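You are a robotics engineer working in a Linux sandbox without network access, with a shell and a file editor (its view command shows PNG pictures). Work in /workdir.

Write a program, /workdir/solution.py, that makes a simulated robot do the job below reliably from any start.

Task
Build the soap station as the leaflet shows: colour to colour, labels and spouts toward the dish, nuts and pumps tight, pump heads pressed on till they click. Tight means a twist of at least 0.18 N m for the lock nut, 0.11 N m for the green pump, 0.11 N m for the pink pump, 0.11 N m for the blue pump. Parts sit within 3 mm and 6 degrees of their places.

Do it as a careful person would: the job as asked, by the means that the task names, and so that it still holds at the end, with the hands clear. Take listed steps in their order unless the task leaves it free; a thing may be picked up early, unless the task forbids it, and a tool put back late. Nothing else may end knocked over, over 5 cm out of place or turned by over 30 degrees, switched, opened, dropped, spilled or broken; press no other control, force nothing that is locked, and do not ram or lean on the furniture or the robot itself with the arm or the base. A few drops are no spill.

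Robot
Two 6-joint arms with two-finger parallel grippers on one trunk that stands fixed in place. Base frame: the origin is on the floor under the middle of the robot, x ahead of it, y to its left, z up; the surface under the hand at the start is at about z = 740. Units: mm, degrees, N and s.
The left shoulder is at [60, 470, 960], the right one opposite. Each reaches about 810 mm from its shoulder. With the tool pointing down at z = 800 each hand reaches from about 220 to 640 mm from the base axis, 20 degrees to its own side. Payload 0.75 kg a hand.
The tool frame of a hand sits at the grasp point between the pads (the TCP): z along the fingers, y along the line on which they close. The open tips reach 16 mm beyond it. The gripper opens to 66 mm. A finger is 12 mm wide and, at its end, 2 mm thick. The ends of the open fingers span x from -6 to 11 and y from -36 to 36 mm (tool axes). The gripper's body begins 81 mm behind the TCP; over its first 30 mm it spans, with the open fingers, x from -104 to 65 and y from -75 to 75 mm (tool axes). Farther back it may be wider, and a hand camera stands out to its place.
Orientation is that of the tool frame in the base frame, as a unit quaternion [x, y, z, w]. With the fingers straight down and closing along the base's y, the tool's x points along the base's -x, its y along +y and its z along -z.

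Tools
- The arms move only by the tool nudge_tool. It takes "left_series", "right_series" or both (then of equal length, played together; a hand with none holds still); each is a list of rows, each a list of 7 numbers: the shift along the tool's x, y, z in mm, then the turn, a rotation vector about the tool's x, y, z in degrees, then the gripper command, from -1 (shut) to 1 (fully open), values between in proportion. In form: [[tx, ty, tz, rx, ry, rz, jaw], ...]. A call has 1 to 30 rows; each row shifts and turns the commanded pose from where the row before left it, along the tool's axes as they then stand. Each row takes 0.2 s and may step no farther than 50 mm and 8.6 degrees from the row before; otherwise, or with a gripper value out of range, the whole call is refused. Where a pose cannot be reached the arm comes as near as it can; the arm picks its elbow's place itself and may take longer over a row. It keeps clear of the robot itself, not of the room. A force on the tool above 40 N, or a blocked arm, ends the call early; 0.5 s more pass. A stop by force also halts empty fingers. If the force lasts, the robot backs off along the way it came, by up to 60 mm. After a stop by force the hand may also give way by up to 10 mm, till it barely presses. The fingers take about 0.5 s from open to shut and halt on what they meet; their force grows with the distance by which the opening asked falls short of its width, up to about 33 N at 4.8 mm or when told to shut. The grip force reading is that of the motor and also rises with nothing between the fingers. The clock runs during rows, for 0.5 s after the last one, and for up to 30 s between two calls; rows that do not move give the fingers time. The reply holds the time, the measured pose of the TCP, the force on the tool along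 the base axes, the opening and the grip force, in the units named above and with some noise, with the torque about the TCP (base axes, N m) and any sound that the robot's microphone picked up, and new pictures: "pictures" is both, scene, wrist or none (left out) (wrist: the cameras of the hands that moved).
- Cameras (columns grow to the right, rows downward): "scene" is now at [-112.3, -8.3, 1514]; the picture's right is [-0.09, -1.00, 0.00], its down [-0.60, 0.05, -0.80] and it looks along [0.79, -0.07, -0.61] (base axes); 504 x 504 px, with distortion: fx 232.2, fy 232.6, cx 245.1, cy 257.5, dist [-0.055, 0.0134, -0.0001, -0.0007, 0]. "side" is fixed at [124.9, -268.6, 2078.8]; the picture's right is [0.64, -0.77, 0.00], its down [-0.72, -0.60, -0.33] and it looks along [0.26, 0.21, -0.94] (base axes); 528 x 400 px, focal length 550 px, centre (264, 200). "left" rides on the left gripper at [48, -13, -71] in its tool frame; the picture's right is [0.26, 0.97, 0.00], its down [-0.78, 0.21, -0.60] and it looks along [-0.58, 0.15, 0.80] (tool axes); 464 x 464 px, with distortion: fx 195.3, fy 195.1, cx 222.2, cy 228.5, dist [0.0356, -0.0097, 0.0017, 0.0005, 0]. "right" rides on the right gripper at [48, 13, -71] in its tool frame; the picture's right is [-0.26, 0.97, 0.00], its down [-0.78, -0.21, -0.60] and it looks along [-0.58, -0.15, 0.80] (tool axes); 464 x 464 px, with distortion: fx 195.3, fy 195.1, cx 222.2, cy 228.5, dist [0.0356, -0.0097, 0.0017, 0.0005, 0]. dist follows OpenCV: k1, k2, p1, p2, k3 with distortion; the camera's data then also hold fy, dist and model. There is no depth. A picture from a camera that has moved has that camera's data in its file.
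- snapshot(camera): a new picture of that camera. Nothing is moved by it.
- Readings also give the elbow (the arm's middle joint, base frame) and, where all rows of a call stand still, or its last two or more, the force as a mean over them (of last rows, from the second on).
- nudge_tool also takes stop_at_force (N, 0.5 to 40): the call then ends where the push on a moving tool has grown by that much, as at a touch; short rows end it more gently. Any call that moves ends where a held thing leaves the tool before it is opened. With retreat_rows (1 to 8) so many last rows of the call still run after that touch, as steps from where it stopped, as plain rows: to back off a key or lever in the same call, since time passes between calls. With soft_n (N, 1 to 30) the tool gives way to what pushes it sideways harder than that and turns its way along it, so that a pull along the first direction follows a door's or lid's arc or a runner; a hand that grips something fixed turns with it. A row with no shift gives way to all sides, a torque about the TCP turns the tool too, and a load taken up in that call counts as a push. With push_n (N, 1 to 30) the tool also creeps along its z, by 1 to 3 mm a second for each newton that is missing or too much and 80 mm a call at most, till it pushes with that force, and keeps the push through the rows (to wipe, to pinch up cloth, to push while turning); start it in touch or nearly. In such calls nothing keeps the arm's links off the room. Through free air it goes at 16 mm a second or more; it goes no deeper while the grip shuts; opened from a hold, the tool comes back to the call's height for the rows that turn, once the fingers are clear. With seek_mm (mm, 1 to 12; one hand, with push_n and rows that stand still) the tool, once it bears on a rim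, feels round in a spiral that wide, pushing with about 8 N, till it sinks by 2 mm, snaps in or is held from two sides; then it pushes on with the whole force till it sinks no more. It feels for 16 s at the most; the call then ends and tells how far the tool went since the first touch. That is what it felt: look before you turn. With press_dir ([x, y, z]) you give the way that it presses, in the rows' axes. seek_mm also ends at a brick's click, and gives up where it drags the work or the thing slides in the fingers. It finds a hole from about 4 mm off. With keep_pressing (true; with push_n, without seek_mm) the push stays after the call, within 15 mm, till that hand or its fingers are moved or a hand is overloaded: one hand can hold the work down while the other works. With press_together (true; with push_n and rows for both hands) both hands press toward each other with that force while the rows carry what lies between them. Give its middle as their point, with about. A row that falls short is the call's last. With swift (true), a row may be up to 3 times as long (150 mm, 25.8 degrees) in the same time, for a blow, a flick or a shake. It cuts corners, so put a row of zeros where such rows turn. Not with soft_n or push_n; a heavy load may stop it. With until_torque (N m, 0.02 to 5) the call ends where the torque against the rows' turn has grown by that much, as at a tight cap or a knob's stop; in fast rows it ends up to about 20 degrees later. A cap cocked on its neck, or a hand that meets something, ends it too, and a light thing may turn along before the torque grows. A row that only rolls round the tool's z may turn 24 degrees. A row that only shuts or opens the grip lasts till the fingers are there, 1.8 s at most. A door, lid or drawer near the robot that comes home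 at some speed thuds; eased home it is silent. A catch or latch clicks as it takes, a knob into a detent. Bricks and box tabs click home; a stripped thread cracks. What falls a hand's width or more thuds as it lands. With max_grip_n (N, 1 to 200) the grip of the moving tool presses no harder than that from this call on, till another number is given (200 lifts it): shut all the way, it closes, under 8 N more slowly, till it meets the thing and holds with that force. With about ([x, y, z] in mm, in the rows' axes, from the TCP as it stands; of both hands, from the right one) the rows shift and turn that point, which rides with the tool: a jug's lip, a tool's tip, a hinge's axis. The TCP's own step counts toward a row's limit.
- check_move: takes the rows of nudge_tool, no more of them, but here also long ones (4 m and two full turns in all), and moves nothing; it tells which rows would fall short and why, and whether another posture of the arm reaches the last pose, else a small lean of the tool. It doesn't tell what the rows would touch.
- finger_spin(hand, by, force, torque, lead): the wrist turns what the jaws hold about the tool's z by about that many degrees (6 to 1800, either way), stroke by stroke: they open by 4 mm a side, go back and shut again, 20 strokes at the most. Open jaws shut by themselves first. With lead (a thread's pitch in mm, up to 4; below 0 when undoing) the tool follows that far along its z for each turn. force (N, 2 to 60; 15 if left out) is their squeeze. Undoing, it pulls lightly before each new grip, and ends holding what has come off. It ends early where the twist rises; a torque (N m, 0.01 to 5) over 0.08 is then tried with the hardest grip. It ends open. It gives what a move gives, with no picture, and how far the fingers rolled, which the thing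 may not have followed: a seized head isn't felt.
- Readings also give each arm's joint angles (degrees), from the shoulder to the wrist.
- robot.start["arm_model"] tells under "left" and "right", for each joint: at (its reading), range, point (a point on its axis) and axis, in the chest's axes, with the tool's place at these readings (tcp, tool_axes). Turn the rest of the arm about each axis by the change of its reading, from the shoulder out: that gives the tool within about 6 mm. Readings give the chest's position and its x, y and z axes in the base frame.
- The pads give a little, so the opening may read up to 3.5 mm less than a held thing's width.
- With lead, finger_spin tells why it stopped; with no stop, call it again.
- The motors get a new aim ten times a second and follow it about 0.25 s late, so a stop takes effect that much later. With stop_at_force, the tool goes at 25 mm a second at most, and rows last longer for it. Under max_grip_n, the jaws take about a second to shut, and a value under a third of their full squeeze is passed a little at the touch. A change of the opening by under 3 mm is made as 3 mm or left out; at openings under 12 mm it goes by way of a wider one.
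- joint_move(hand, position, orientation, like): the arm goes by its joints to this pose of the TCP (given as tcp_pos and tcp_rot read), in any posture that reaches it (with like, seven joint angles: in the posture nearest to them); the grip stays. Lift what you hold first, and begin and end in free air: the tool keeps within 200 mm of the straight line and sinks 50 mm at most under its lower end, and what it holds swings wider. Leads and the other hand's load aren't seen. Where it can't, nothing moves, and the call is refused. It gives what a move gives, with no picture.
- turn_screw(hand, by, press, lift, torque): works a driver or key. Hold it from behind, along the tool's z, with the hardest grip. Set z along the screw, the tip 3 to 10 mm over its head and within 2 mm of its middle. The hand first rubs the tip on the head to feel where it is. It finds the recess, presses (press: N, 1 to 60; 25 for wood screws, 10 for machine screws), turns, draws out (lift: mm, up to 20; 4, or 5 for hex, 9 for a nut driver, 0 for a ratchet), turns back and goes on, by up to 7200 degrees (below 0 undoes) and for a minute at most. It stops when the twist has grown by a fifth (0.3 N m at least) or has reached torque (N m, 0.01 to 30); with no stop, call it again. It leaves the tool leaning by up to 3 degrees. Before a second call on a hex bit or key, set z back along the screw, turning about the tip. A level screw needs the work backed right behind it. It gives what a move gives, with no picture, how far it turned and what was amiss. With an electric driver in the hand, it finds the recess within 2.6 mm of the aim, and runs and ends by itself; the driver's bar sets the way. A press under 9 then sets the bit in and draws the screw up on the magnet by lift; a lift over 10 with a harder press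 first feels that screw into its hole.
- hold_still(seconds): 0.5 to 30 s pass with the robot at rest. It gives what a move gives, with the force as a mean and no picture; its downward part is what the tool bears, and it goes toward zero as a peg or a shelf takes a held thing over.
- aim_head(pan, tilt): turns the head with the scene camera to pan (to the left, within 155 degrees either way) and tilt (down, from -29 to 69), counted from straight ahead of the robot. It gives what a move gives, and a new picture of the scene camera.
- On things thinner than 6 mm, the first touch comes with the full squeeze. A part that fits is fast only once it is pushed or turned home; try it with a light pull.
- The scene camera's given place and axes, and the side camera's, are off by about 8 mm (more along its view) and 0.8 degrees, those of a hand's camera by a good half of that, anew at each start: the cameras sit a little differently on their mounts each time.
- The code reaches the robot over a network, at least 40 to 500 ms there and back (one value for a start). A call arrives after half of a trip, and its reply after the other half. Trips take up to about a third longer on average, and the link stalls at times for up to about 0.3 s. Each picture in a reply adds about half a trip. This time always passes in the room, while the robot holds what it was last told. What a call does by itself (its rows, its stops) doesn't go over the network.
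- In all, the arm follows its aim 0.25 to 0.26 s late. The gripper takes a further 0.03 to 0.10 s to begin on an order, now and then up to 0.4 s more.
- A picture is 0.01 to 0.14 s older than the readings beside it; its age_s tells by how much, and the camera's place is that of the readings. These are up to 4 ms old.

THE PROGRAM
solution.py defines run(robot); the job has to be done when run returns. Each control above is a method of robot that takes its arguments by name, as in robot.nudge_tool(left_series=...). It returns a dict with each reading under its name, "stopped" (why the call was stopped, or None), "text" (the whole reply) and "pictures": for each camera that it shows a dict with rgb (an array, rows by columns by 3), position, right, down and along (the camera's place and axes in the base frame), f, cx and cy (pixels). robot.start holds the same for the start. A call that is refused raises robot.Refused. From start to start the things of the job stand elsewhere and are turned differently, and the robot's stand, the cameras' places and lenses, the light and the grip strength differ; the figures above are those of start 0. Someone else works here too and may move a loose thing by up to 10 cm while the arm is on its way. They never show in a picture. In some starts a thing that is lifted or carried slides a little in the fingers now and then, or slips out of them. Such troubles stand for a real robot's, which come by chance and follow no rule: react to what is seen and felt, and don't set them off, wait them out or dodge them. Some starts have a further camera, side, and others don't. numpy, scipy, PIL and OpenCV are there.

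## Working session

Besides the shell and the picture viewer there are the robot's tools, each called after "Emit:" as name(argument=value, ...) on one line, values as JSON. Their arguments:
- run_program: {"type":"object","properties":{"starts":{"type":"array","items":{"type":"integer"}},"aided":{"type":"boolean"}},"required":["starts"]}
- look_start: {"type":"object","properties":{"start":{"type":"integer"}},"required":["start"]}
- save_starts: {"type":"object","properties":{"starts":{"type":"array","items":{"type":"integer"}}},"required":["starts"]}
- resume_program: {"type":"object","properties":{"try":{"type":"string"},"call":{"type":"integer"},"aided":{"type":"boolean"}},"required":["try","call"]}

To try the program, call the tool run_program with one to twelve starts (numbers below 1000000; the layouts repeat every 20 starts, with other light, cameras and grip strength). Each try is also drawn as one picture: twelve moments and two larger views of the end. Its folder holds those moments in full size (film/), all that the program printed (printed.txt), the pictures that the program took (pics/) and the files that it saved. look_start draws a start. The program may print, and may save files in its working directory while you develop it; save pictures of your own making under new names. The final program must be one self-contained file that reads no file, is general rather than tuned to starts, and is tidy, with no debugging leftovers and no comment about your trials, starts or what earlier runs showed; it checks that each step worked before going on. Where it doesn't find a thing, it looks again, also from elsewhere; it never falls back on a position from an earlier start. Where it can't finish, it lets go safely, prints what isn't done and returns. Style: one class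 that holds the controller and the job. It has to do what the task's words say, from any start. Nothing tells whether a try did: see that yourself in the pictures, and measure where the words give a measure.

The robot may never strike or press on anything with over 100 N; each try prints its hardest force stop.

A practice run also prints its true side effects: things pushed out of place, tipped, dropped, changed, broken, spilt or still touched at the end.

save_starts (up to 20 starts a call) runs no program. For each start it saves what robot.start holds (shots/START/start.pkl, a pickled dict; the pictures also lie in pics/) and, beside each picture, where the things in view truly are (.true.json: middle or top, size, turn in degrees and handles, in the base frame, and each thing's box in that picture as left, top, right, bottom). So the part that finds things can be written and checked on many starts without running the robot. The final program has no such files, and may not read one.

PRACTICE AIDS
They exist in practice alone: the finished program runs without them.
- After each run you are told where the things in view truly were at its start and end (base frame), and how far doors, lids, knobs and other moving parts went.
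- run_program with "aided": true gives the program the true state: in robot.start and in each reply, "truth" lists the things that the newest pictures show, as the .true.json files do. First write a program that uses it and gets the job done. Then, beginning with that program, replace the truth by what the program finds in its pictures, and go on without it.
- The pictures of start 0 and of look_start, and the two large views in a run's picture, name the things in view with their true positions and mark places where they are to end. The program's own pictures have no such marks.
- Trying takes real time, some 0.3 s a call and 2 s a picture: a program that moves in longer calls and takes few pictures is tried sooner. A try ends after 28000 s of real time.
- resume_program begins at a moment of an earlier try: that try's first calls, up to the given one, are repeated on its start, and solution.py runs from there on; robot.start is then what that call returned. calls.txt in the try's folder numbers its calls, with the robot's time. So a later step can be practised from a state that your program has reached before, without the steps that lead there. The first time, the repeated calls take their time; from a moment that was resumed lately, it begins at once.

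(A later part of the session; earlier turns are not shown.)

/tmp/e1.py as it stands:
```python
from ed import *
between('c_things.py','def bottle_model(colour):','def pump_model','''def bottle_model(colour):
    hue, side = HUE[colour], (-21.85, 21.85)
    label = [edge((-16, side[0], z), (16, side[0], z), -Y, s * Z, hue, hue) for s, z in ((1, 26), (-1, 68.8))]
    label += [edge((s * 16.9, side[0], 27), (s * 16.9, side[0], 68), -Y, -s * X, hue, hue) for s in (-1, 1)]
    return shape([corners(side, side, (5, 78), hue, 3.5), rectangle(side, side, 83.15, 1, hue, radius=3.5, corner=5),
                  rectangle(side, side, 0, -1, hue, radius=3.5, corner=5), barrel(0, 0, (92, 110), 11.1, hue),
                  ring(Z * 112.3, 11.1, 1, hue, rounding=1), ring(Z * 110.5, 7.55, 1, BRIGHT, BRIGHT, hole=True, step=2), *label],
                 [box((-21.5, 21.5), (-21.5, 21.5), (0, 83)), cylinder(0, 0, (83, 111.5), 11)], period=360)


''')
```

```bash
cd /workdir && cat src/e_core.py
```

```text
class Trouble(Exception):
    """A step did not work."""


class SoapStation:
    """Keeps an estimate of the arms' errors and of where the things are, moves the arms, and does the job."""

    # ------------------------------------------------------------ the estimate

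    def __init__(self, robot):
        self.robot, self.things, self.trays, self.rng = robot, {}, [], np.random.default_rng(0)
        self.panels, self.unexplored, self.clicks, self.mishaps = [], TALLEST, 0, 0
        self.cov = np.zeros((0, 0))
        self.jitter = self.reserve(np.zeros(6))
        self.arms = [self.make_arm(name, side) for name, side in (('left', 1), ('right', -1))]
        self.read(robot.start)
        for arm in self.arms:
            arm.aim = arm.q - sag(arm.q)

    def reserve(self, sigmas):
        """Makes room in the covariance for further unknowns, and tells their indices."""
        first = len(self.cov)
        self.cov = np.pad(self.cov, (0, len(sigmas)))
        self.cov[first:, first:] = np.diag(np.square(sigmas))
        return np.arange(first, len(self.cov))

    def make_arm(self, name, side):
        start = self.robot.start
        shoulder = np.array([60.0, 470.0 * side, 0]) + start['chest position']
        sigmas = np.array(ARM_ERRORS)
        if side > 0:
            sigmas[[12, 13, 17]] = 0  # the left shoulder fixes the frame in which things are told
        return Record(name=name, side=side, shoulder=shoulder, base=shift(*shoulder), offset=np.zeros(6),
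                      mount=inv(self.tcp(start, name)) @ make_view(start['pictures'][name]).pose,
                      slot=self.reserve(sigmas), lead=np.zeros(6), jaw=1.0, held=None)

    def add_thing(self, name, pose, sigmas):
        """Takes a thing to lie loose at this pose, with these deviations along and about the base's axes."""
        slot = self.things[name].slot if name in self.things else self.reserve(np.zeros(6))
        thing = self.things.setdefault(name, Record(name=name, slot=slot, slips=[]))
        thing.model, thing.kind, thing.seat = model_of(name), kind_of(name), None
        thing.turned, thing.twist, thing.clicked, thing.missed, thing.least = 0.0, 0.0, False, False, 0.48
        self.assume(thing, None, pose, sigmas, frame(pose[:3, :3].T))
        return thing

    def assume(self, thing, parent, pose, sigmas, about=np.eye(4)):
        """Starts afresh on where a thing is: at this pose, in the frame of a parent thing, a hand or the base."""
        thing.parent, thing.pose = parent, pose
        self.renew(thing.slot, 0)
        self.cov[np.ix_(thing.slot, thing.slot)] = spread(sigmas, about)

    def renew(self, slot, sigmas):
        """Forgets what is known of these unknowns."""
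        self.cov[slot, :] = self.cov[:, slot] = 0
        self.cov[slot, slot] = np.square(sigmas)

    def loosen(self, slot, sigmas):
        self.cov[slot, slot] += np.square(sigmas)

    def pose_of(self, item):
        """The true pose of a thing or of an arm's tool."""
        if item is None:
            return np.eye(4)
        if hasattr(item, 'shoulder'):
            return self.tool_at(item, item.q)
        return self.pose_of(item.parent) @ item.pose

    @staticmethod
    def tool_at(arm, q):
        return arm.base @ forward(ORIGIN, q + arm.offset)

    @staticmethod
    def joints_for(arm, tool):
        return inverse(ORIGIN, inv(arm.base) @ tool) - arm.offset

    def dependence(self, item):
        """The small motions of a thing or tool, in the base frame, that a unit of each unknown makes."""
        if item is None:
            return np.zeros((6, len(self.cov)))
        if hasattr(item, 'shoulder'):
            h = self.dependence(None)
            h[:, item.slot[:6]] = adjoint(item.base) @ jacobian(ORIGIN, item.q + item.offset)
            h[:, item.slot[12:]] = adjoint(item.base)
            h[:, self.jitter] = adjoint(self.pose_of(item))
        else:
            h = self.dependence(item.parent)
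            h[:, item.slot] = adjoint(self.pose_of(item))
        return h

    def match(self, view, model, pose, dependence, behind=(), doubt=0.0, starts=1):
        """Fits a model, expected at pose, to a hand's picture; doubt is a further covariance of that pose."""
        arm = view.arm
        camera = self.pose_of(arm) @ arm.mount
        h = dependence - self.dependence(arm)
        h[:, arm.slot[6:12]] -= adjoint(camera)
        h = adjoint(inv(pose)) @ h
        expected, cov = inv(camera) @ pose, h @ self.cov @ h.T + spread((0.15,) * 6) + doubt
        fit = best_fit(view, model, expected, cov, [(other, inv(camera) @ at) for other, at in behind], starts)
        fit.h, fit.prior, fit.away = h, cov, untwist(inv(expected) @ fit.pose)
        return fit

    def absorb(self, fit, least):
        """Corrects the estimate by a fit if that is convincing; a fit is lost if the picture speaks against it.

        A glimpse past a load can mislead, so after each mishap of a step more must be in view for that verdict.
        """
        fit.good = fit.share >= least and fit.count >= 14 and fit.off < 5
        fit.lost = not fit.good and fit.shown >= 28 * (1 + 2 * self.mishaps)
        if fit.good:
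            gain = self.cov @ fit.h.T @ inv(np.eye(6) + fit.info @ (fit.prior + spread((0.02 * norm(fit.away),) * 6)))
            self.correct(gain @ (fit.info @ fit.away + fit.pull))
            self.cov -= gain @ fit.info @ fit.h @ self.cov
            self.cov = (self.cov + self.cov.T) / 2
        return fit

    def correct(self, change):
        for arm in self.arms:
            arm.offset = arm.offset + change[arm.slot[:6]]
            arm.mount = arm.mount @ twist(change[arm.slot[6:12]])
            arm.base = arm.base @ twist(change[arm.slot[12:]])
        for thing in self.things.values():
            thing.pose = thing.pose @ twist(change[thing.slot])

    def see(self, view, thing, least=0.5, fixed=False):
        """Measures a thing in the newest picture, allowing that it has crept or slid if it then fits clearly better."""
        known = view, thing.model, self.pose_of(thing), self.dependence(thing), self.bodies(thing)
        best, held = Record(score=-np.inf), hasattr(thing.parent, 'shoulder')
        for share, penalty, starts in SLIDES[:1 if fixed else 3 + held]:
            penalty *= thing.kind.firmness if held else 1
            if best.score < 21 - penalty:
                fit = self.match(*known, share * self.slack(thing), starts)
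                fit.score, fit.slid = merit(fit) - penalty, share
                best = max(best, fit, key=lambda fit: fit.score)
        if best.share >= least:
            self.cov[np.ix_(thing.slot, thing.slot)] += best.slid * self.slack(thing)
        return self.absorb(best, least)

    def watch(self, view, *things):
        """Measures these things in a picture; none must be missing from two pictures running."""
        fits = [self.see(view, thing, thing.least) for thing in things]
        for thing, fit in zip(things, fits):
            missed, thing.missed = thing.missed, fit.share < 0.17 and fit.shown >= 14 if thing.kind else fit.lost
            if missed and thing.missed:
                thing.missed = False
                raise Trouble(f'the {thing.name} is not where it was')
        return fits

    @staticmethod
    def slack(thing):
        """The covariance of the ways in which a thing may have slid: in the fingers, on its seat or on the table."""
        if hasattr(thing.parent, 'shoulder'):
            return spread((3, 0.3, 3, 1, 5, 3), inv(thing.pose) @ shift(z=10))
        if thing.parent is not None:
            return spread(thing.kind.play)
        return spread((5, 5, 0.5, 0.3, 0.3, 4), frame(thing.pose[:3, :3].T))

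    def see_fingers(self, view):
        """Measures where the camera sits on the hand, from the outline of the open fingers."""
        arm, bare = view.arm, Record(**{**vars(view), 'covered': 0 * view.covered})
        edges = [np.c_[place(pose, model.edges[:, :3]), model.edges[:, 3:]] for model, pose in fingers_at(arm.width)]
        both = shape(edges, [box((0, 1), (0, 1), (100, 101))])
        return self.absorb(self.match(bare, both, self.pose_of(arm), self.dependence(arm)), 0.75)

    @staticmethod
    def cover(view):
        """Marks the part of a hand's picture that its fingers hide."""
        height, width = view.covered.shape
        uv = np.stack(np.meshgrid(np.arange(1.5, width, 4), np.arange(1.5, height, 4)), -1)
        ends, mask = 150 * rays(view, uv), False
        for model, pose in fingers_at(view.arm.width):
            camera = inv(pose) @ view.arm.mount
            mask = mask | hidden(model.planes, place(camera, ends), camera[:3, 3], 1.5)
        view.covered = cv2.resize(mask.reshape(uv.shape[:2]).astype(np.float32), (width, height))

    # ------------------------------------------------------------ moving

    @staticmethod
    def tcp(reply, name):
        return frame(Rotation.from_quat(reply[name + '_tcp_rot']).as_matrix(), reply[name + '_tcp_pos'])

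    def read(self, reply):
        for arm in self.arms:
            arm.q = inverse(arm.shoulder, self.tcp(reply, arm.name))
            arm.width = reply[arm.name + '_grip_width']
        self.clicks += any(word in reply.get('heard', '') for word in ('snap', 'click'))
        self.reply = reply

    def play(self, arm, aims, look=False, may_stop=False, **options):
        """Sends the arm's aim through these joint angles, one a row, and returns a picture if asked to look."""
        rows, at = [], forward(ORIGIN, arm.aim)
        for aim in [*aims, aims[-1]]:
            goal = forward(ORIGIN, aim)
            step = untwist(inv(at) @ goal)
            count = int(max(norm(step[:3]) / 49, norm(step[3:]) / 8.5)) + 1
            for left in range(count, 0, -1):
                step = untwist(inv(at) @ goal) / left
                rows.append([*map(float, step), arm.jaw])
                at = at @ twist(step)
        arm.aim = aims[-1]
        for first in range(0, len(rows), 30):
            view = self.nudge(arm, rows[first:first + 30], look and first + 30 >= len(rows), **options)
            if self.reply['stopped']:
                arm.aim, arm.lead = arm.q, np.zeros(6)
                if not may_stop:
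                    raise Trouble(f'the {arm.name} arm was stopped: {self.reply["stopped"]}')
                break
        return view

    def nudge(self, arm, rows, look, **options):
        """Plays rows on one arm, and returns its picture if asked to look."""
        options[arm.name + '_series'] = rows
        self.read(self.robot.nudge_tool(pictures='wrist' if look else 'none', **options))
        if not look:
            return None
        view = make_view(self.reply['pictures'][arm.name])
        view.arm, view.q = arm, arm.q
        self.cover(view)
        self.renew(self.jitter, (0.2, 0.2, 0.2, 0.08, 0.08, 0.08))
        self.loosen(arm.slot[:6], 0.015)
        if arm.held:
            self.cov[np.ix_(arm.held.slot, arm.held.slot)] += 0.002 * self.slack(arm.held)
        return view

    def follow(self, arm, path, look=False, push=None, loads=None, **options):
        """Moves through joint angles, each aim leading its joint by the friction.

        With push (N) it expects contact at the end; loads are forces and torques to be exerted along the way.
        """
        aims, aim, last, moved = [], arm.aim, arm.q, np.zeros(6, bool) | (loads is not None)
        for q in path:
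            moving = np.abs(q - last) > 0.04
            last = np.where(moving, q, last)
            arm.lead = np.where(moving, np.sign(q - (path[len(aims) - 1] if aims else arm.q)), arm.lead)
            moved |= moving
            aim = np.where(moved, last - sag(q) + arm.lead * friction(q), aim)
            aims.append(aim)
        if loads is not None:
            aims = [aim + self.strain(arm, q, *load) for aim, q, load in zip(aims, path, loads)]
        if push is not None:
            strain = self.strain(arm, path[-1], push)
            aims += [aim + strain * share for share in eased(norm(push) / 3)]
        view = self.play(arm, aims, look, **options)
        if push is None and loads is None:
            rest, band = arm.q - sag(arm.q), friction(arm.q)
            arm.aim = np.where(moved, 0.3 * arm.aim + 0.7 * (rest + arm.lead * band),
                               np.clip(arm.aim, rest - band, rest + band))
        return view

    def strain(self, arm, q, force, torque=ORIGIN):
        """The lead of the aims that makes the tool push with this force (N) and torque (N mm)."""
        motion = adjoint(inv(shift(*self.tool_at(arm, q)[:3, 3])) @ arm.base) @ jacobian(ORIGIN, q + arm.offset)
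        return motion.T @ np.r_[force, torque * RAD] / STIFFNESS

    def line(self, arm, start, goal, pace=25.0):
        """The joint angles along a straight way, at pace mm a row."""
        step = untwist(inv(start) @ goal)
        shares = eased(max(norm(step[:3]) / pace, norm(step[3:]) / min(7, pace / 2)))
        return [self.joints_for(arm, start @ twist(step * share)) for share in shares]

    @staticmethod
    def swing(start, goal, pace):
        """The joint angles along an even way between two postures."""
        tools = [forward(ORIGIN, start + (goal - start) * share) for share in np.linspace(0, 1, 7)]
        steps = np.array([untwist(inv(a) @ b) for a, b in zip(tools, tools[1:])])
        rows = 6 * max(norm(steps[:, :3], axis=1).max() / pace, norm(steps[:, 3:], axis=1).max() / 8)
        return [start + (goal - start) * share for share in eased(rows)]

    def slide(self, arm, goal, pace=25.0, **options):
        """Moves the tool straight to a pose."""
        return self.follow(arm, self.line(arm, self.pose_of(arm), goal, pace), **options)

    def relax(self, arm):
        """Takes the strain off the joints, so that the hand stays where it is when it lets go."""
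        arm.lead = np.zeros(6)
        self.play(arm, [arm.aim + (arm.q - sag(arm.q) - arm.aim) * share for share in (0.4, 0.8, 1)])

    def set_jaws(self, arm, width):
        arm.jaw = float(np.clip(width / 33 - 1, -1, 1))
        self.play(arm, [arm.aim])

    # ------------------------------------------------------------ keeping clear

    def bodies(self, *but):
        """All things but these, as (model, pose)."""
        return [(thing.model, self.pose_of(thing))
                for thing in self.things.values() if all(thing is not other for other in but)]

    def obstacles(self, *but):
        """Points on the skins of all things but these."""
        return np.vstack([place(pose, model.skin) for model, pose in self.bodies(*but)] + [PLINTH])

    def clearance(self, arm, q, points, width, limit=20.0, laden=True):
        """The least distance, up to limit, of hand, forearm and load from points and table."""
        frames = [arm.base @ link for link in links(ORIGIN, q + arm.offset)]
        bodies = hand_at(frames[6], width)
        if arm.held and laden:
            bodies.append((arm.held.model, frames[6] @ arm.held.pose))
        height = min(place(pose, model.corners)[:, 2].min() for model, pose in bodies) - self.floor_at(frames[6][:3, 3])
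        return gap_to(points, bodies + [(FOREARM_BODY, frames[3])], min(limit, height - self.unexplored))

    def raised(self, arm, q, level):
        """A posture with the tool as at q but no lower than level, drawn toward the shoulder as far as need be."""
        tool = self.tool_at(arm, q)
        tool[2, 3] = max(tool[2, 3], level)
        inward = unit((arm.shoulder - tool[:3, 3]) * (1, 1, 0))
        for pull in range(0, 200, 10):
            above = self.joints_for(arm, shift(*inward * pull) @ tool)
            if above[2] > min(q[2], 32) - 0.1:
                break
        above[5] = q[5] + wrap(above[5] - q[5])
        return np.clip(above, np.minimum(q, JOINT_LOW), np.maximum(q, JOINT_HIGH))

    def rise(self, arm, height, look=False):
        """Draws the hand up, straight as far as its reach allows."""
        goal, pace = withdrawn(self.pose_of(arm), height), 12.0
        path = list(itertools.takewhile(lambda q: q[2] > 14, self.line(arm, self.pose_of(arm), goal, pace)))
        last = path[-1] if path else arm.q
        return self.follow(arm, path + self.swing(last, self.raised(arm, last, goal[2, 3]), pace), look)

    def travel(self, arm, goal, look=False):
        """Goes to a tool pose in free air, by the lowest way that keeps clear of everything."""
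        end, margin = self.joints_for(arm, goal), 14.0
        points, width = self.obstacles(arm.held), arm.width if arm.held else max(arm.width, 33 * (arm.jaw + 1))
        ends = [(self.tool_at(arm, q)[:3, 3], self.clearance(arm, q, points, width)) for q in (arm.q, end)]

        def spare(q):
            at = self.tool_at(arm, q)[:3, 3]
            needed = min(margin, *(gap - 1.5 + 0.15 * norm(at - point) for point, gap in ends))
            return (self.clearance(arm, q, points, width, margin) - needed) / max(needed - 2, 7)

        best = None
        for level in range(770 if arm.held else 890, 1080, 30):
            stops = [arm.q, self.raised(arm, arm.q, level), self.raised(arm, end, level), end]
            legs = [(a, b) for a, b in zip(stops, stops[1:]) if np.abs(a - b).max() > 0.05] or [(arm.q, end)]
            least = min(spare(q) for a, b in legs for q in self.swing(a, b, 14))
            if best is None or least > best[0]:
                best = least, legs
            if least >= 0:
                break
        if best[0] < -1:
            raise Trouble(f'the {arm.name} arm has no clear way')
        pace, pause = (25, 2) if arm.held else (44, 0)
        path = [q for a, b in best[1] for q in self.swing(a, b, pace) + [b] * pause]
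        return self.follow(arm, path, look)

    def park(self, arm):
        self.travel(arm, pointing(arm.shoulder + (250, 40 * arm.side, 70), 0))

    def make_room(self, arm):
        """Parks the other arm if it is in the way."""
        for other in self.arms:
            if other is not arm and norm(self.pose_of(other)[:2, 3] - other.shoulder[:2]) > 300:
                self.park(other)

    @staticmethod
    def viewpoint(arm, target, distance, yaw, tilt, lean=0.0):
        """The tool pose from which the hand's camera shows a point in the free part of its picture."""
        tool = pointing(ORIGIN, yaw, tilt, lean)
        return shift(*target - place(tool, arm.mount[:3, 3] + distance * unit((-0.33, 0.08 * arm.side, 0.94)))) @ tool
```

```bash
cd /workdir && cat src/f_handle.py; cat src/d_arm.py | sed -n 90,189p
```

```text
    # ------------------------------------------------------------ choosing a grip

    def awkwardness(self, arm, tools, lift):
        """For an array of tool poses: how hard it is to be there and lift mm higher."""
        usable, cost = (np.abs(tools[..., 2, 1]) < 0.6) & (tools[..., 2, 2] < -0.6), np.full(tools.shape[:-2], np.inf)
        tools = tools[usable]
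        cost[usable] = np.maximum(*(effort(self.joints_for(arm, shift(z=z) @ tools)) for z in (0, lift)))
        cost[usable] += 2.1 * (1 + tools[:, 2, 2]) + 3 * tools[:, 2, 1] ** 2
        return cost

    def hindrance(self, arm, tool, width, firm, loose=np.zeros((0, 3)), back=0):
        """How much firm and loose things hinder hand and arm at a tool pose; open fingers may brush loose ones."""
        q = self.joints_for(arm, tool)
        if any(self.clearance(arm, q, points, width + spare, 1, laden=False) < -0.5
               for points, spare in ((firm, 5), (loose, -2))):
            return np.inf
        return max(crowding(tool, width, firm, -1, back), crowding(tool, width, loose, -6, back))

    @staticmethod
    def dislike(thing, grip):
        """What a grip costs of itself, and for lying near those that have failed."""
        return grip.cost + 1.5 * sum(norm(grip.pose[:3, 3] - slip) < 15 for slip in thing.slips)

    @staticmethod
    def headroom(thing):
        """How high over its seat a thing is brought before it goes in."""
        return thing.kind.entry + 20 - thing.model.corners[:, 2].min()

    def plan(self, thing, start, goals, arms, choice=None):
        """The best arm, grip and goal for taking a thing from the start pose (None: the hand) to one of the goals."""
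        kind, known = thing.kind, {}
        light = [other for other in self.things.values() if other.kind and other.parent is None and other is not thing]
        firm = self.obstacles(thing, *light)
        loose = np.vstack([np.zeros((0, 3))] + [place(other.pose, other.model.skin) for other in light])
        choice = choice or kind.grips
        poses, own = np.array([grip.pose for grip in choice]), np.array([self.dislike(thing, grip) for grip in choice])
        costs = np.array([own + (0 if start is None else self.awkwardness(arm, start @ poses, kind.lift))
                          + self.awkwardness(arm, np.array(goals)[:, None] @ poses, self.headroom(thing))
                          for arm in arms])
        best = Record(cost=np.inf)
        for index in np.argsort(costs, None):
            a, s, g = np.unravel_index(index, costs.shape)
            cost = costs[a, s, g]
            if cost >= best.cost:
                break
            for tool in (pose @ poses[g] for pose in (start, goals[s]) if pose is not None):
                key = a, (tool.round(2) + 0.0).tobytes()
                if key not in known and cost < best.cost:
                    known[key] = self.hindrance(arms[a], tool, choice[g].width, firm, loose, choice[g].back)
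                cost += known.get(key, 0)
            if cost < best.cost:
                best = Record(cost=cost, arm=arms[a], grip=choice[g], goal=goals[s])
        return best

    # ------------------------------------------------------------ taking and putting

    def miss(self, arm, goal):
        """How far the fingertips, or the foot of what they hold, lie to the side of where they would at goal."""
        points = np.array([(0, -20, TIP), (0, 20, TIP)])
        if arm.held:
            corners = arm.held.model.corners
            points = place(arm.held.pose, corners[corners[:, 2] < corners[:, 2].min() + 1])
        return norm((place(self.pose_of(arm), points) - place(goal, points))[:, :2], axis=1).max()

    def trim(self, arm, goal, point):
        """The joint angles that take out a small error at a point of the tool with the wrist alone."""
        tool = self.pose_of(arm)
        there = shift(*-place(tool, point))
        motion = adjoint(there @ arm.base) @ jacobian(ORIGIN, arm.q + arm.offset)
        error = untwist(there @ goal @ inv(there @ tool))
        rows = np.diag([1, 1, 0, 0.3, 0.3, 1])
        return arm.q + np.r_[0, 0, 0, np.linalg.lstsq(rows @ motion[:, 3:], rows @ error, rcond=None)[0]]

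    def steer(self, arm, goal, watch, point=TIP * Z, tolerance=0.6, tries=4, leeway=np.inf):
        """Brings the tool to goal(), which follows the estimate, looking at the watched things after each move.

        leeway is how far it may go sideways once it is down at the goal's height.
        """
        for _ in range(tries):
            if abs(self.pose_of(arm)[2, 3] - goal()[2, 3]) < 12 and self.miss(arm, goal()) > leeway:
                raise Trouble('the work has shifted under the hand')
            error = untwist(inv(self.pose_of(arm) @ shift(*point)) @ goal() @ shift(*point))
            if norm(error[:3]) > 2.5 or norm(error[3:]) > 1.5:
                self.slide(arm, goal(), 15)
            view = self.follow(arm, [self.trim(arm, goal(), point)], look=True)
            fits = self.watch(view, *watch)
            if self.miss(arm, goal()) < tolerance:
                break
        return fits

    def lower(self, arm, depth, pace=6.0, push=None):
        """Goes straight down, and tells how far it fell short."""
        goal = shift(z=-depth) @ self.pose_of(arm)
        self.slide(arm, goal, pace, push=None if push is None else -push * Z)
        return self.pose_of(arm)[2, 3] - goal[2, 3]

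    def grasp(self, arm, thing, grip):
        """Grips a thing where it is, and tells its pose in the hand."""
        def above(height):
            return withdrawn(self.pose_of(thing) @ grip.pose, height, grip.back)

        def height():
            return self.pose_of(arm)[2, 3] - above(0)[2, 3]

        tip, points = place(above(0), TIP * Z), self.obstacles()
        clear = grip.back or np.clip(points[norm((points - tip)[:, :2], axis=1) < 45, 2].max() - tip[2] + 8, 20, 90)
        arm.jaw = float(min((grip.width + 20) / 33 - 1, 1))
        view = self.travel(arm, above(clear + 25), look=True)
        if not self.see(view, thing, thing.least).good:
            raise Trouble(f'the {thing.name} is not where it was')
        if not self.steer(arm, lambda: above(clear), [thing], tolerance=1.5)[0].good:
            raise Trouble(f'the {thing.name} has moved')
        spare = gap_to(self.obstacles(thing), hand_at(above(0), grip.width), 14)
        self.set_jaws(arm, grip.width + np.clip(1.3 * spare, 7, 18))
        self.steer(arm, lambda: above(0), [thing], tolerance=1.0, tries=2, leeway=9)
        if abs(height()) > 1:
            self.lower(arm, height())
        self.set_jaws(arm, 0)
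        note('gripped', thing.name, arm.width, 'of', grip.width, untwist(inv(self.pose_of(arm)) @ above(0)))
        if not -4.5 < arm.width - grip.width < 2:
            thing.slips.append(grip.pose[:3, 3])
            raise Trouble(f'the {thing.name} is not in the fingers')
        slip = untwist(inv(self.pose_of(arm)) @ above(0)) * (1, 0, 1, 0, 1, 0)
        return twist(slip) @ inv(grip.pose)

    def take(self, arm, thing, grip):
        """Grips a thing, lifts it and measures how it lies in the fingers."""
        held, thing.origin, thing.taken = self.grasp(arm, thing, grip), self.pose_of(thing), self.pose_of(arm)
        self.assume(thing, arm, held, (0.5, 0.3, 0.4, 0.6, 0.8, 1.2), grip.pose)
        self.loosen(arm.slot[:6], 0.05)
        arm.held, arm.span = thing, arm.width
        if not self.see(self.lift(arm), thing).good:
            self.see(self.rise(arm, 40, look=True), thing)

    def lift(self, arm):
        """Raises the held thing from its place, first drawing it out from under whatever lies over it."""
        thing, tool = arm.held, self.pose_of(arm)
        points = self.obstacles(thing)

        def room(aside):
            way = [aside * share + 8 * Z for share in (0.3, 0.6, 1)]
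            way += [aside + z * Z for z in np.linspace(25, thing.kind.lift, 5)]
            postures = self.joints_for(arm, np.array([shift(*move) @ tool for move in way]))
            gaps = [self.clearance(arm, q, points, arm.width, 14) for q in postures]
            return min(gaps) + np.mean(gaps) - norm(aside) / 100 - effort(postures).max()

        if self.pose_of(thing)[2, 2] < 0.7:
            aside = max([ORIGIN] + [heading(yaw) * far for far in (30, 50, 75) for yaw in range(0, 360, 20)], key=room)
            note('lift', aside, room(aside))
            self.slide(arm, shift(*0.3 * aside + 8 * Z) @ tool, 6)
            tool = shift(*aside) @ tool
            self.slide(arm, shift(z=8) @ tool, 10)
        return self.slide(arm, shift(z=thing.kind.lift) @ tool, 12, look=True)

    def release(self, arm, thing, parent, pose, sigmas):
        """Opens the fingers and draws the hand up, clear of the thing."""
        self.assume(thing, parent, pose, sigmas)
        arm.held = None
        self.set_jaws(arm, arm.width + 12)
        return self.slide(arm, shift(z=40) @ self.pose_of(arm), 12, look=True)

    def sink(self, arm, goal, point, depth):
        """One step down that may meet something, the wrist first taking out the sideways error."""
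        trimmed = self.trim(arm, goal, point)
        below = self.tool_at(arm, trimmed)
        below[2, 3] = self.pose_of(arm)[2, 3] - depth
        self.follow(arm, [trimmed, *self.line(arm, self.tool_at(arm, trimmed), below, 3)], push=ORIGIN)

    def seek(self, arm):
        """Lets the hand feel round for the opening."""
        down = [float(v) for v in inv(self.pose_of(arm))[:3, :3] @ -Z]
        self.play(arm, [arm.aim], may_stop=True, push_n=5, seek_mm=4, press_dir=down)
        arm.aim = arm.q
        self.relax(arm)

    def insert(self, arm, above, watch):
        """Sets the held thing into its opening; above(height) is the tool's pose with it that high over its seat.

        Where it catches, it is drawn back a little and tried again somewhat to the side.
        """
        thing, kind = arm.held, arm.held.kind
        foot, hover, inside = thing.pose[:3, 3], kind.entry + 5, max(kind.entry - 9, (kind.entry + 3 * kind.rest) / 4)

        def offset():
            return place(self.pose_of(arm), foot) - place(above(0), foot)

        for attempt in range(4 if kind.seeks else 8):
            aside, stalls = shift(*heading(137 * attempt) * 0.8 * np.sqrt(attempt % 5)), 0
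            self.steer(arm, lambda: aside @ above(hover), [*watch, thing], foot, tries=3)
            note('hover', self.off_seat(thing))
            while stalls < 3 and offset()[2] > inside:
                before = offset()[2]
                self.sink(arm, aside @ above(before), foot, 3.5)
                stalls += before - offset()[2] < 1.2
                note('sunk', self.off_seat(thing))
            for sought in range(kind.seeks + 1):
                before, leeway = offset()[2], 1.5 * (sought > 0) * (not kind.rest)
                if sought:
                    self.seek(arm)
                    note('sought', self.off_seat(thing))
                if offset()[2] <= max(inside + 1, kind.home) + leeway:
                    self.slide(arm, shift(*offset()[:2]) @ above(min(kind.rest, offset()[2])), 5, push=-2 * Z)
                    note('down', self.off_seat(thing))
                if offset()[2] <= kind.home + leeway:
                    return
                if sought and before - offset()[2] < 1:
                    break
            level = offset()[2]
            hover = min(level if attempt % 3 < 2 else np.inf, kind.entry) + 5
            inside = min(inside, max(level - 4, kind.home))
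            self.slide(arm, above(hover + 3), 6)
        raise Trouble(f'the {thing.name} does not go in')
    """How far the stand's feet lie apart at two of its poses."""
    return norm((place(first, STAND_FEET) - place(second, STAND_FEET))[:, :2], axis=1).max()


def grips(width, low, yaws, at=(0, 0), tilts=range(-40, 51, 10), cost=0.0):
    """Ways to hold a thing, in its frame: across this width, with the fingertips low mm above its foot."""
    return [Record(pose=pinch(np.array([*at, low]), yaw, tilt), width=width, tilt=tilt, cost=cost, back=0)
            for yaw in yaws for tilt in tilts]


def long_grips(width, low):
    """Ways to hold a long flat thing across its width, best at its middle."""
    return [grip for x in (0, -30, 30) for grip in grips(width, low, LENGTHWISE, (x, 0), cost=abs(x) / 30)]


def tall_grips(width, low):
    """Ways to hold a tall round thing; those cost more in which the hand's camera sees it end on."""
    return [grip for tilt in ANY_TILT
            for grip in grips(width, low, ROUND, tilts=[tilt], cost=max(2.5 - abs(tilt + 34) / 9, 0))]


def side_grips(width, height, cost, step=10):
    """Ways to hold a lying thing across its axis, this far along it."""
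    return [Record(pose=upright(0, 0, height, yaw) @ turn(Y, 180 - tilt) @ shift(z=5 - TIP), width=width,
                   tilt=tilt, cost=cost, back=0)
            for yaw in range(0, 360, step) for side in (-1, 1) for tilt in side * np.arange(50, 131, 20)]


def rim_grips(thickness, radius, cost):
    """Ways to hold a lying disc by its faces, the fingertips reaching in to this radius, even under something."""
    return [Record(pose=upright(0, 0, thickness / 2, yaw) @ turn(X, side) @ shift(z=-radius - TIP),
                   width=thickness, tilt=90, cost=cost, back=35)
            for yaw in range(0, 360, 5) for side in (-90, 90)]


def handling(lift, entry, home, ways, poses=(UPRIGHT,), rest=0.0, twist=0.0, travel=0.0, makeshifts=(),
             plain=0.52, seeks=0, firmness=1.0):
    """How a kind of part is handled.

    lift: the rise that frees it
    entry, home, rest: how far above its seat it meets its opening, is surely in it, and comes to lie
    ways: its grips; makeshifts: those that serve only to move it to a better place
    poses: how it may stand or lie on a floor
    twist, travel: the torque and the turning that its thread takes
    plain: the share of its outline that must show
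    seeks: how often the hand may feel round with it
    firmness: how far it is trusted not to slide in the fingers
    """
    screwed, pressed = (0.4, 0.4, 2.5, 0.3, 0.3, 0.5), (0.8, 0.8, 2.5, 1.5, 1.5, 6)
    play = screwed if twist else pressed if rest else (1.2, 1.2, 0.4, 0.3, 0.3, 1.5)
    return Record(lift=lift, entry=entry, home=home, rest=rest, twist=twist, travel=travel, grips=ways, poses=poses,
                  makeshifts=makeshifts, plain=plain, seeks=seeks, firmness=firmness, play=play)


def lying(radius):
    return shift(z=radius) @ turn(Y, 90)


ROUND, LENGTHWISE, ANY_TILT = range(0, 360, 15), (0, 180), range(-120, 121, 10)
KINDS = {
    'dish': handling(30, 6, 1.2, long_grips(44, 7.5), plain=0.68, seeks=2),
    'grid': handling(30, 11.8, 2.4, long_grips(36, 12.5)),
    'bottle': handling(35, 20, 2.5, tall_grips(22, 88), [UPRIGHT, lying(21.85)], firmness=0.35,
                       makeshifts=side_grips(43.7, 30, 2, 90) + side_grips(43.7, 55, 1.5, 90)),
    'bar': handling(40, 27.5, 2.5, long_grips(37.8, 0), [UPRIGHT, shift(z=12)]),
    'nut': handling(30, 14, 11.2, grips(24.6, 3, ROUND, tilts=ANY_TILT), [UPRIGHT, lying(12.3)],
                    rest=7.7, twist=0.18, travel=2200),
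    'pump': handling(95, 15.3, 11, tall_grips(30, 3), [shift(z=74), lying(15)], rest=6, twist=0.11, travel=720,
                     makeshifts=side_grips(15, 27.5, 2) + side_grips(5, -28, 3) + side_grips(5, -60, 3.5)
                     + rim_grips(18.4, 8.5, 2.5)),
    'head': handling(30, 11, 7.9, grips(22.8, 3, (-120, -105, -90, -75, -60))
                     + grips(22.8, 3, (60, 75, 90, 105, 120), cost=0.5), rest=5.5, seeks=2),
}
STAND_GRIPS = [grip for x in (-103, -82, -57, -28, 0, 28, 57, 82, 103)
               for grip in grips(59.7, 20, LENGTHWISE, (x, ROW), cost=abs(x) / 110)]
STAND_GRIPS += [grip for x in (-100, 100) for grip in grips(40, 20, (-90, 90), (x, ROW), cost=1.5)]


def kind_of(name):
    return None if name.endswith('tray') else next((KINDS[word] for word in name.split() if word in KINDS), None)


def leaflet_steps(pockets, pumps):
    """The leaflet's panels, each a list of steps, with seats in the stand's frame; hosts are what a thing goes onto.

    pockets tells where each colour goes, pumps in which order the pumps are taken.
    """
    def step(action, name, x, y, z, *hosts):
        return Record(action=action, name=name, seat=shift(x, y, z), hosts=hosts, costs=None, detour=DETOUR, stuck=[],
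                      tries=0, mishaps=0, balked=False, checked=False)

    return [[step('put', 'dish', 0, -34, 12)],
            [step('put', 'grid', 0, -34, 16, 'dish')],
            [step('put', colour + ' bottle', x, ROW, 12) for colour, x in pockets.items()],
            [step('put', 'bar', 0, ROW, 97, *(colour + ' bottle' for colour in pockets))],
            [step(action, f'nut {k + 1}', x, ROW, BAR_TOP) for action in ('put', 'screw') for k, x in enumerate(POSTS)],
            [step(action, colour + ' pump', pockets[colour], ROW, 109, colour + ' bottle')
             for colour in pumps for action in ('put', 'screw')],
            [step(action, colour + ' head', x, ROW, 136, colour + ' pump')
             for actions in (('put', 'press'), ('turn',)) for colour, x in pockets.items() for action in actions]]
```

```bash
cd /workdir && cat e1.py | head -30; cat t64.py; timeout 200 python t64.py dish | tail -70
```

```text
def S(f,a,b):
    p='src/'+f; s=open(p).read(); assert s.count(a)==1,(f,a,s.count(a)); open(p,'w').write(s.replace(a,b))
S('e_core.py','''        self.panels, self.unexplored, self.clicks = [], TALLEST, 0
''','''        self.panels, self.unexplored, self.clicks, self.mishaps = [], TALLEST, 0, 0
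''')
S('e_core.py','''        """Corrects the estimate by a fit if that is convincing; a fit is lost if the picture speaks against it."""
''','''        """Corrects the estimate by a fit if that is convincing; a fit is lost if the picture speaks against it.

        A glimpse past a load can mislead, so after each mishap of a step more must be in view for that verdict.
        """
''')
S('e_core.py','''fit.shown >= 28
''','''fit.shown >= 28 * (1 + 2 * self.mishaps)
''')
S('h_job.py','''        step, thing = steps[0], self.things[steps[0].name]
''','''        step, thing, self.mishaps = steps[0], self.things[steps[0].name], steps[0].mishaps
''')
S('h_job.py','''            anew = step.tries % (4 if pump else 2) == 0
            way = Record(cost=np.inf) if anew else self.plan(thing, None, goals, arms, choice)
''','''            way = self.plan(thing, None, goals, arms, choice) if pump and step.tries % 4 else Record(cost=np.inf)
''')
S('h_job.py','''        """Brings the held thing over its seat, lowers it in and lets go."""''','''        """Brings the held thing over its seat, lowers it in and lets go; a head must click or be seen to sit."""''')
S('h_job.py','''        if kind is KINDS['head']:
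            self.bear_down(arm, thing, clicks)
''','''        if kind is KINDS['head'] and not self.bear_down(arm, thing, clicks):
            fit = self.watch(self.play(arm, [arm.aim], look=True), stand, thing)[1]
            note('unclicked', self.off_seat(thing))
            if not (fit.good and self.sits(thing, self.pose_of(thing)) and self.off_seat(thing)[2] > -2.5):
                raise Trouble(f'the {thing.name} has missed its pump')
''')
import glob,re,sys
num=lambda t:[float(x) for x in re.findall(r'-?\d+\.\d*(?:e[-+]?\d+)?',t)]
for f in sorted(glob.glob('runs/0[34]*/trace.txt')):
    run=f.split('/')[1]; cur=None
    if int(run[:3])<34: continue
    for l in open(f):
        w=l.split()
        if len(w)<3: continue
        t=' '.join(w[2:])
        if w[2]=='plan' and sys.argv[1] in t: cur=[run[1:3]+'/'+run[-3:],'t'+w[-1]]; z=None
        elif cur is None: continue
        elif w[2]=='fit' and sys.argv[1] in t and 'H' in ''.join(cur[2:]):
            v=num(t.split('[')[1])
            if abs(v[4])>1 or abs(v[0])>1: cur.append('(x%.0f p%.0f)'%(v[0],v[4]))
        elif w[2]=='fit' and 'stand' in t and ('crept' in t or 'SLID' in t) and 'H' in ''.join(cur[2:]): v=num(t.split('[')[1]); cur.append('{%.0f,%.0f}'%(v[0],v[1]))
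        elif w[2]=='hover': v=num(t); cur.append('| H%.0f,%.0f'%(v[0],v[1]))
        elif w[2]=='sunk': z=num(t); cur=cur[:-1] if cur[-1][0]=='>' else cur; cur.append('>%.0f'%z[2])
        elif w[2]=='sought': v=num(t); cur.append('S%.0f,%.0f,%.0f'%tuple(v[:3]))
        elif w[2]=='down': v=num(t); cur.append('d%.0f,%.0f,%.0f'%tuple(v[:3]))
        elif w[2]=='left' or w[2]=='TROUBLE':
            s=' '.join(cur)
            if s.count('H')>1 or 'S' in s or w[2]=='TROUBLE': print(s, t[:34] if w[2]=='TROUBLE' else 'OK')
            cur=None
37/221 t10 | H1,1 >2 d1,0,2 S2,2,-1 d2,2,-0 {0,1} OK
37/222 t40 | H1,0 >6 S2,0,8 (x-0 p2) | H-1,1 >1 d-0,0,1 OK
37/224 t30 | H-2,-0 >6 S0,-0,4 S0,1,-2 d0,0,-2 {3,-1} OK
37/226 t40 | H1,-1 >6 S3,0,6 (x-2 p1) | H-1,-0 >11 S2,1,5 S-1,-2,-0 d-2,-3,-1 {-1,-2} OK
37/228 t40 TROUBLE the dish is not where it w
37/228 t40 | H-0,-1 >6 S5,-0,4 d10,4,10 (x-1 p4) | H0,1 >6 S2,-1,0 d3,-1,-1 {-2,-1} OK
37/236 t30 | H-0,-0 >4 S-2,2,-1 d-3,2,-1 {5,-2} OK
37/238 t30 | H0,0 >3 S-0,-1,-1 d-1,-1,-1 {-3,-0} OK
37/239 t20 TROUBLE the right arm was stopped:
40/243 t30 | H0,0 >3 S3,1,1 d4,5,13 (x-0 p1) | H-1,-0 >6 S1,-2,3 d3,4,12 {-1,-1} | H0,-1 >6 S3,0,-0 d3,0,6 (x-3 p3) | H0,1 >7 S1,0,4 d3,4,10 TROUBLE the dish does not go in
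40/243 t30 TROUBLE the dish has moved
40/249 t10 | H1,-0 >5 S-1,-1,5 (x2 p1) | H2,0 >8 S0,0,7 S6,-1,7 (x2 p-1) (x2 p0) (x-12 p3) | H-14,-1 >4 S6,-1,3 d9,-4,12 (x2 p3) | H1,-1 >6 S-11,-0,3 d-12,0,3 S-12,-0,2 d-10,-1,4 TROUBLE the dish does not go in
40/252 t40 | H-0,-1 >6 S3,-1,0 d7,-7,16 | H0,0 >1 d2,-1,0 {-1,1} OK
40/253 t10 | H1,0 >3 S3,-1,-0 d3,-1,5 (x1 p0) (x-1 p2) | H-0,0 >3 S1,1,-1 d1,1,1 {2,-1} OK
40/257 t30 | H0,0 >6 S-6,2,5 S-4,9,3 d-5,6,4 {-6,-2} | H-1,0 >6 S4,-1,4 S11,-1,3 d11,-0,5 | H-1,-1 >7 S4,0,3 d8,4,15 (x-1 p3) | H1,0 >6 S-2,-2,2 d-2,-2,1 {-3,-2} OK
42/261 t10 | H2,1 >3 S3,0,1 d6,3,14 | H1,1 >5 S2,-0,1 d6,2,14 | H-0,-1 >2 d3,-0,0 OK
42/264 t30 | H0,1 >3 S1,1,-1 d0,1,-1 {2,-1} (x1 p-0) OK
42/269 t10 | H-0,1 >5 S2,1,2 d0,1,2 {-1,1} OK
42/271 t40 | H0,-1 >6 S1,1,3 d3,-2,11 {2,-1} (x-1 p2) | H-0,1 >1 d3,-0,0 OK
42/278 t30 | H0,-2 >9 S4,-2,0 d4,-2,1 OK
48/332 t40 | H0,-0 >6 S3,-5,5 S1,-6,4 {3,-1} (x-1 p3) | H0,2 >6 S4,0,2 d4,-1,6 (x-1 p2) | H-2,0 >7 S-3,1,4 S-1,1,4 {5,-2} (x5 p4) | H1,0 >-1 d-1,1,-6 OK
48/332 t10 TROUBLE the dish is not in the fin
48/332 t20 TROUBLE the dish is not in the fin
48/335 t40 | H1,-0 >6 S-3,0,0 d-3,-1,6 | H0,-1 >7 S-2,1,4 d-1,1,1 OK
48/340 t40 | H-0,1 >3 S-6,-0,1 d-9,0,11 (x2 p-8) | H-1,-0 >3 S-6,0,-2 d-6,1,-1 OK
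48/344 t30 | H0,-0 >5 S-1,1,-1 d-4,1,0 {5,-1} OK
48/349 t10 | H0,-1 >2 d0,-0,2 S1,1,-1 d1,0,-1 OK
```

```bash
cd /workdir && cat dev_tail.py; cat x14.py; cat tr.py; ls runs/048_start335; sed -n 1,89p src/d_arm.py
```

```text
# ======================================================================== development harness
import pickle, time, traceback, base64, zlib
np.set_printoptions(precision=2, suppress=True, linewidth=200)
NAMES = {'soap station stand': 'stand', 'drip dish': 'dish', 'drip grid': 'grid', 'lock bar': 'bar', 'pump bottle tray': 'left tray',
         'soap stand tray': 'right tray', 'soap station leaflet': 'leaflet', 'lock nut': 'nut'}
for _c in COLOURS:
    NAMES.update({_c + ' pump bottle': _c + ' bottle', _c + ' pump': _c + ' pump', _c + ' pump head': _c + ' head'})
LOG = Record(calls=[], fits=[], lines=[], shots=0, t=0.0, states={}, truth={}, quiet=True)


def note(*words):
    LOG.lines.append('%3d %6.1f ' % (len(LOG.calls), LOG.t) + ' '.join(str(w) for w in words))
    if not LOG.quiet:
        print(LOG.lines[-1])


class Logged:
    def __init__(self, robot):
        self.robot, self.Refused, self.start = robot, robot.Refused, robot.start
        LOG.start = {k: v for k, v in robot.start.items()}

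    def __getattr__(self, name):
        if name == 'truth': raise AttributeError(name)
        def call(**args):
            try:
                r = getattr(self.robot, name)(**args)
            except self.Refused as e:
                LOG.calls.append((name, args, str(e))); note('REFUSED', name, e); raise
            light = {k: v for k, v in r.items() if k != 'pictures'}
            light['pictures'] = {c: {**{k: v for k, v in p.items() if k != 'rgb'}, 'sum': int(np.asarray(p['rgb']).sum())} for c, p in r.get('pictures', {}).items()}
            LOG.calls.append((name, args, light)); LOG.t = r.get('time_s', LOG.t)
            if r.get('pictures') and r.get('truth'): self.truth = {i: t for i, t in enumerate(r['truth'])}
            if r.get('stopped'): note('STOPPED', name, r['stopped'])
            known = ('time_s', 'left_', 'right_', 'head pan', 'chest', 'head pan', 'left joints', 'right joints', 'truth', 'text', 'pictures', 'stopped', 'stops so far')
            extra = {k: v for k, v in r.items() if not k.startswith(known)}
            if extra: note(name, extra)
            return r
        return call


def true_pose(t):
    name = NAMES.get(t['name'], '')
    pose = upright(*t['centre'][:2], t['foot_top_z'][0], t['yaw'])
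    if name.endswith('pump'): pose = pose @ shift(z=70)
    if name.endswith('head'): pose = pose @ shift(y=21.5)
    if name.endswith('tray'): pose = pose @ turn(Z, 90)
    return pose




class Dev(SoapStation):
    def match(self, view, model, pose, dependence, behind=(), doubt=0.0, starts=1):
        fit = super().match(view, model, pose, dependence, behind, doubt, starts)
        fit.name = next((n for n, t in self.things.items() if t.model is model and np.allclose(self.pose_of(t), pose)), 'fingers')
        fit.view, fit.expected, fit.wide = view, inv(self.pose_of(view.arm) @ view.arm.mount) @ pose, np.ndim(doubt) > 0 and np.abs(doubt).max() > 0
        return fit

    def absorb(self, fit, least):
        super().absorb(fit, least); view = fit.view
        LOG.fits.append(dict(call=len(LOG.calls), name=fit.name, arm=view.arm.name, expected=fit.expected, pose=fit.pose, good=fit.good, cov=fit.cov,
                             width=view.arm.width, mount=view.arm.mount, cam=self.pose_of(view.arm) @ view.arm.mount, q=view.arm.q, share=fit.share,
                             world={n: self.pose_of(t) for n, t in self.things.items()}))
        if fit.count or fit.share: note('   fit', fit.name, ({4: 'FAR', 1: 'SLID', 0.1: 'ok crept'}.get(getattr(fit, 'slid', 0), 'ok ')) if fit.good else 'BAD', 'share %.2f n %d off %.1f' % (fit.share, fit.count, fit.off), fit.away.round(1))
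        return fit

    def follow(self, arm, path, look=False, push=None, **options):
        q0, aim0 = arm.q, arm.aim
        view = super().follow(arm, path, look, push, **options)
        if getattr(LOG, 'moves', False): note('      want', path[-1] - q0, 'err', arm.q - path[-1], 'tcp', (self.tool_at(arm, arm.q) - self.tool_at(arm, path[-1]))[:3, 3].round(1))
        return view

    def checkpoint(self, label):
        state = {k: v for k, v in vars(self).items() if k not in ('robot', 'views', 'reply')}
        for t in self.things.values(): t.model = t.kind = None
        LOG.states[len(LOG.calls)] = pickle.dumps(state)
        self.relink()
        note('=====', label)
        if hasattr(self.robot, 'truth'):
            T = self.robot.truth; st = next((true_pose(t) for t in T.values() if NAMES.get(t['name'], '') == 'stand'), None)
            for t in T.values():
                if st is not None and label.split(' ', 1)[-1].rstrip(' 12') == NAMES.get(t['name'], ''): note('  truth', t['name'], untwist(inv(st) @ true_pose(t)).round(1)[[0, 1, 2, 5]])

    def restore(self, blob):
        self.mishaps = 0; vars(self).update(pickle.loads(blob))
        for t in self.things.values(): vars(t).setdefault('missed', False); vars(t).setdefault('slips', [])
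        for p in self.panels:
            for t in p:
                if not hasattr(t, 'mishaps'): t.mishaps, t.tries, t.costs = 0, t.tries // 2, None
                vars(t).setdefault('detour', DETOUR); vars(t).setdefault('balked', False)
        self.relink()

    def relink(self):
        for n, t in self.things.items(): t.model, t.kind = model_of(n), kind_of(n)


def run(robot):
    t0 = time.process_time()
    if STATE:
        job = Dev.__new__(Dev); job.robot, job.views = Logged(robot), []; LOG.calls += [('', {}, '')] * BASE
        job.restore(zlib.decompress(base64.b64decode(STATE))); job.read(robot.start)
    else:
        job = Dev(Logged(robot))
    try:
        experiment(job)
    except Exception:
        note(traceback.format_exc()[-500:]); print(traceback.format_exc()[-150:])
    note('cpu %.0f' % (time.process_time() - t0))
    if LOG.quiet:
        pickle.dump(vars(LOG), open('log.pkl', 'wb')); open('trace.txt', 'w').write('\n'.join(LOG.lines) + '\n')
    return job
def experiment(s):
    s.prepare()
    for k in range(3):
        step = s.pending()[0]
        try:
            s.advance(); s.checkpoint('advanced'); break
        except Trouble as t:
            note('TROUBLE', t); s.checkpoint('trouble'); s.recover(step); s.checkpoint('recovered')
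import sys,re
run=sys.argv[1]; a=int(sys.argv[2]) if len(sys.argv)>2 else 0; b=int(sys.argv[3]) if len(sys.argv)>3 else 99999; mode=sys.argv[4] if len(sys.argv)>4 else ''
out=[]
for l in open(f'/workdir/runs/{run}/trace.txt'):
    w=l.split()
    if not w: continue
    if not w[0].isdigit(): out.append(l.rstrip()[:160]); continue
    if not a<=int(w[0])<=b or 'stops so far' in l: continue
    t=' '.join(w[2:]); t=re.sub(r'-?\d+\.\d*(e-?\d+)?',lambda m:('%.2f'%float(m[0]) if 'share' in t[:m.start()][-7:] or 'torque' in t or 'twist' in t else '%.1f'%float(m[0])).replace('.0 ',' '),t); t=re.sub(r'-?0\.0\b','0',t).replace('[ ','[').replace(' ]',']'); t=re.sub(r'\.0\b','',t)
    if w[2]=='fit' and (' ok ' in t and 'f' not in mode or 'fingers' in t): continue
    if w[2] in('locate','label') and int(w[0])<30: continue
    if 's' in mode and w[2] not in ('TROUBLE','STOPPED','truth','relay','drag','plan','twist','confirm','REFUSED','cpu','locate'): continue
    if w[2]=="sunk" and out and "v" not in mode: out[-1]+=' >'+t[5:].strip('[]').split()[2]; continue
    if w[2]=='lag' and 'v' not in mode: out[-1]+=' '+t[4:]; continue
    if w[2]=="roll" and out and "v" not in mode: out[-1]+=' %s:%s'%(w[3].split('.')[0],w[5][:4]); continue
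    out.append(w[0]+' '+t[:150])
print('\n'.join(out))
calls.txt
film
film.png
log.pkl
pics
printed.txt
solution.py
trace.txt
# ---------------------------------------------------------------- what an arm can do

JOINT_LOW, JOINT_HIGH = np.array([-120, -30, 18, -100, 12, -168]), np.array([120, 78, 150, 100, 122, 168])
STIFFNESS = np.array([43, 265, 227, 10.4, 37, 10.4]) * 1000 * RAD * RAD  # N mm of work per square degree
ARM_ERRORS = (0.6, 0.4, 0.4, 2.2, 2.2, 2.2,  # deviations of the joints' readings,
              4.5, 4.5, 7, 0.5, 0.5, 0.5,  # of the camera's place on the hand
              5, 5, 6, 0.3, 0.3, 0.3)  # and of the shoulder's place
STROKE = 290.0  # how far the wrist rolls in one stroke of screwing
TORQUE_NOISE, THREAD_DRAG = 0.035, 0.04  # N m
DETOUR = 8.0  # the cost of setting a thing down and taking it anew
UPRIGHT = np.eye(4)
# Ways in which a thing may have slid: share of its slack, penalty on its fit, number of searches.
SLIDES = (0, 0, 1), (0.1, 1.5, 1), (1, 5, 1), (4, 7, 12)
FINGERS = {side: finger_model(side) for side in (-1, 1)}
PALM = shape([np.zeros((0, 21))], [box((-28, 28), (-78, 78), (-110, -64)), box((-108, -20), (-29, 29), (-138, -79)),
                                   box((20, 68), (-29, 29), (-94, -58)), box((-38, 38), (-38, 38), (-225, -105))])
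PLINTH = np.array([(190, y, z) for y in range(-600, 600, 5) for z in (810, 835)])  # the edge of the robot's own base
FOREARM_BODY = shape([np.zeros((0, 21))], [cylinder(0, 0, (-FOREARM, 30), 42)])


def sag(q):
    """How far the joints come to rest beyond their aims under the arm's weight."""
    return np.array([0, 0.45 + 1.2 * np.sin(q[1] * RAD), 0.55, 0, 0, 0])


def friction(q):
    """How far an aim has to lead before its joint moves."""
    return np.array([0.26, 0.4 + 0.5 * np.sin(q[1] * RAD), 0.42, 0.1, 0.13, 0.25])


def effort(q):
    """How awkward a posture is; infinite beyond the joints' limits."""
    room = np.minimum(q - JOINT_LOW, JOINT_HIGH - q)
    cost = (np.maximum(1 - room / (10, 10, 27, 60, 25, 30), 0) ** 2) @ (1, 1, 6, 2, 2, 2) + np.abs(q[..., 5]) / 300
    return np.where(room.min(-1) < 0, np.inf, cost + np.maximum(30 - q[..., 2], 0) ** 2 / 12)


def pointing(point, yaw, tilt=0.0, lean=0.0):
    """The tool at a point, fingers down, its camera looking toward yaw, its fingers tilted that way too."""
    return upright(*point, yaw) @ turn(X, lean) @ turn(Y, 180 - tilt)


def pinch(point, yaw, tilt=0.0):
    """The tool's pose for holding with the ends of the pads, the fingertips reaching down to a point."""
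    rise = 6 * abs(np.cos(tilt * RAD)) + 9.8 * max(np.sin(tilt * RAD), 0)
    return pointing(point + rise * Z, yaw, tilt) @ shift(z=6 - TIP)


def withdrawn(tool, height, back=0):
    """A tool pose moved away from a grip: up to back mm along the fingers, then upward in the plane between them."""
    back = min(back, height)
    return shift(*(height - back) * unit(Z - tool[:3, 1] * tool[2, 1])) @ tool @ shift(z=-back)


def fingers_at(width):
    return [(model, shift(y=side * width / 2)) for side, model in FINGERS.items()]


def hand_at(tool, width):
    """The fingers and the body of a gripper, as (model, pose)."""
    return [(model, tool @ pose) for model, pose in fingers_at(width)] + [(PALM, tool)]


def eased(steps):
    """The shares of a way after each row, with a gentle start and end."""
    sizes = np.r_[0.4, np.ones(max(int(np.ceil(steps - 0.8)), 0)), 0.4] if steps > 0.4 else np.ones(1)
    return np.cumsum(sizes) / sizes.sum()


def gap_to(points, bodies, limit):
    """The least distance, up to limit, between points and bodies, given as (model, pose)."""
    for model, pose in bodies:
        ends = place(pose, model.corners)
        near = points[points[:, 2] > ends[:, 2].min() - limit]
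        near = near[((near > ends.min(0) - limit) & (near < ends.max(0) + limit)).all(1)]
        if len(near):
            limit = min(limit, distances(model.planes, place(inv(pose), near)).min())
        if limit < -5:
            break
    return limit


def crowding(tool, width, points, least=0.0, back=0):
    """How near the hand comes to these points on its way down to a tool pose; infinite if nearer than least."""
    gap = gap_to(points, [body for z in (0, 15, 40, 70) for body in hand_at(withdrawn(tool, z, back), width + 8)], 6)
    return np.inf if gap < least else 3 * (1 - gap / 6) ** 2 + 2 * max(-1.5 - gap, 0)


def apart(first, second):
```

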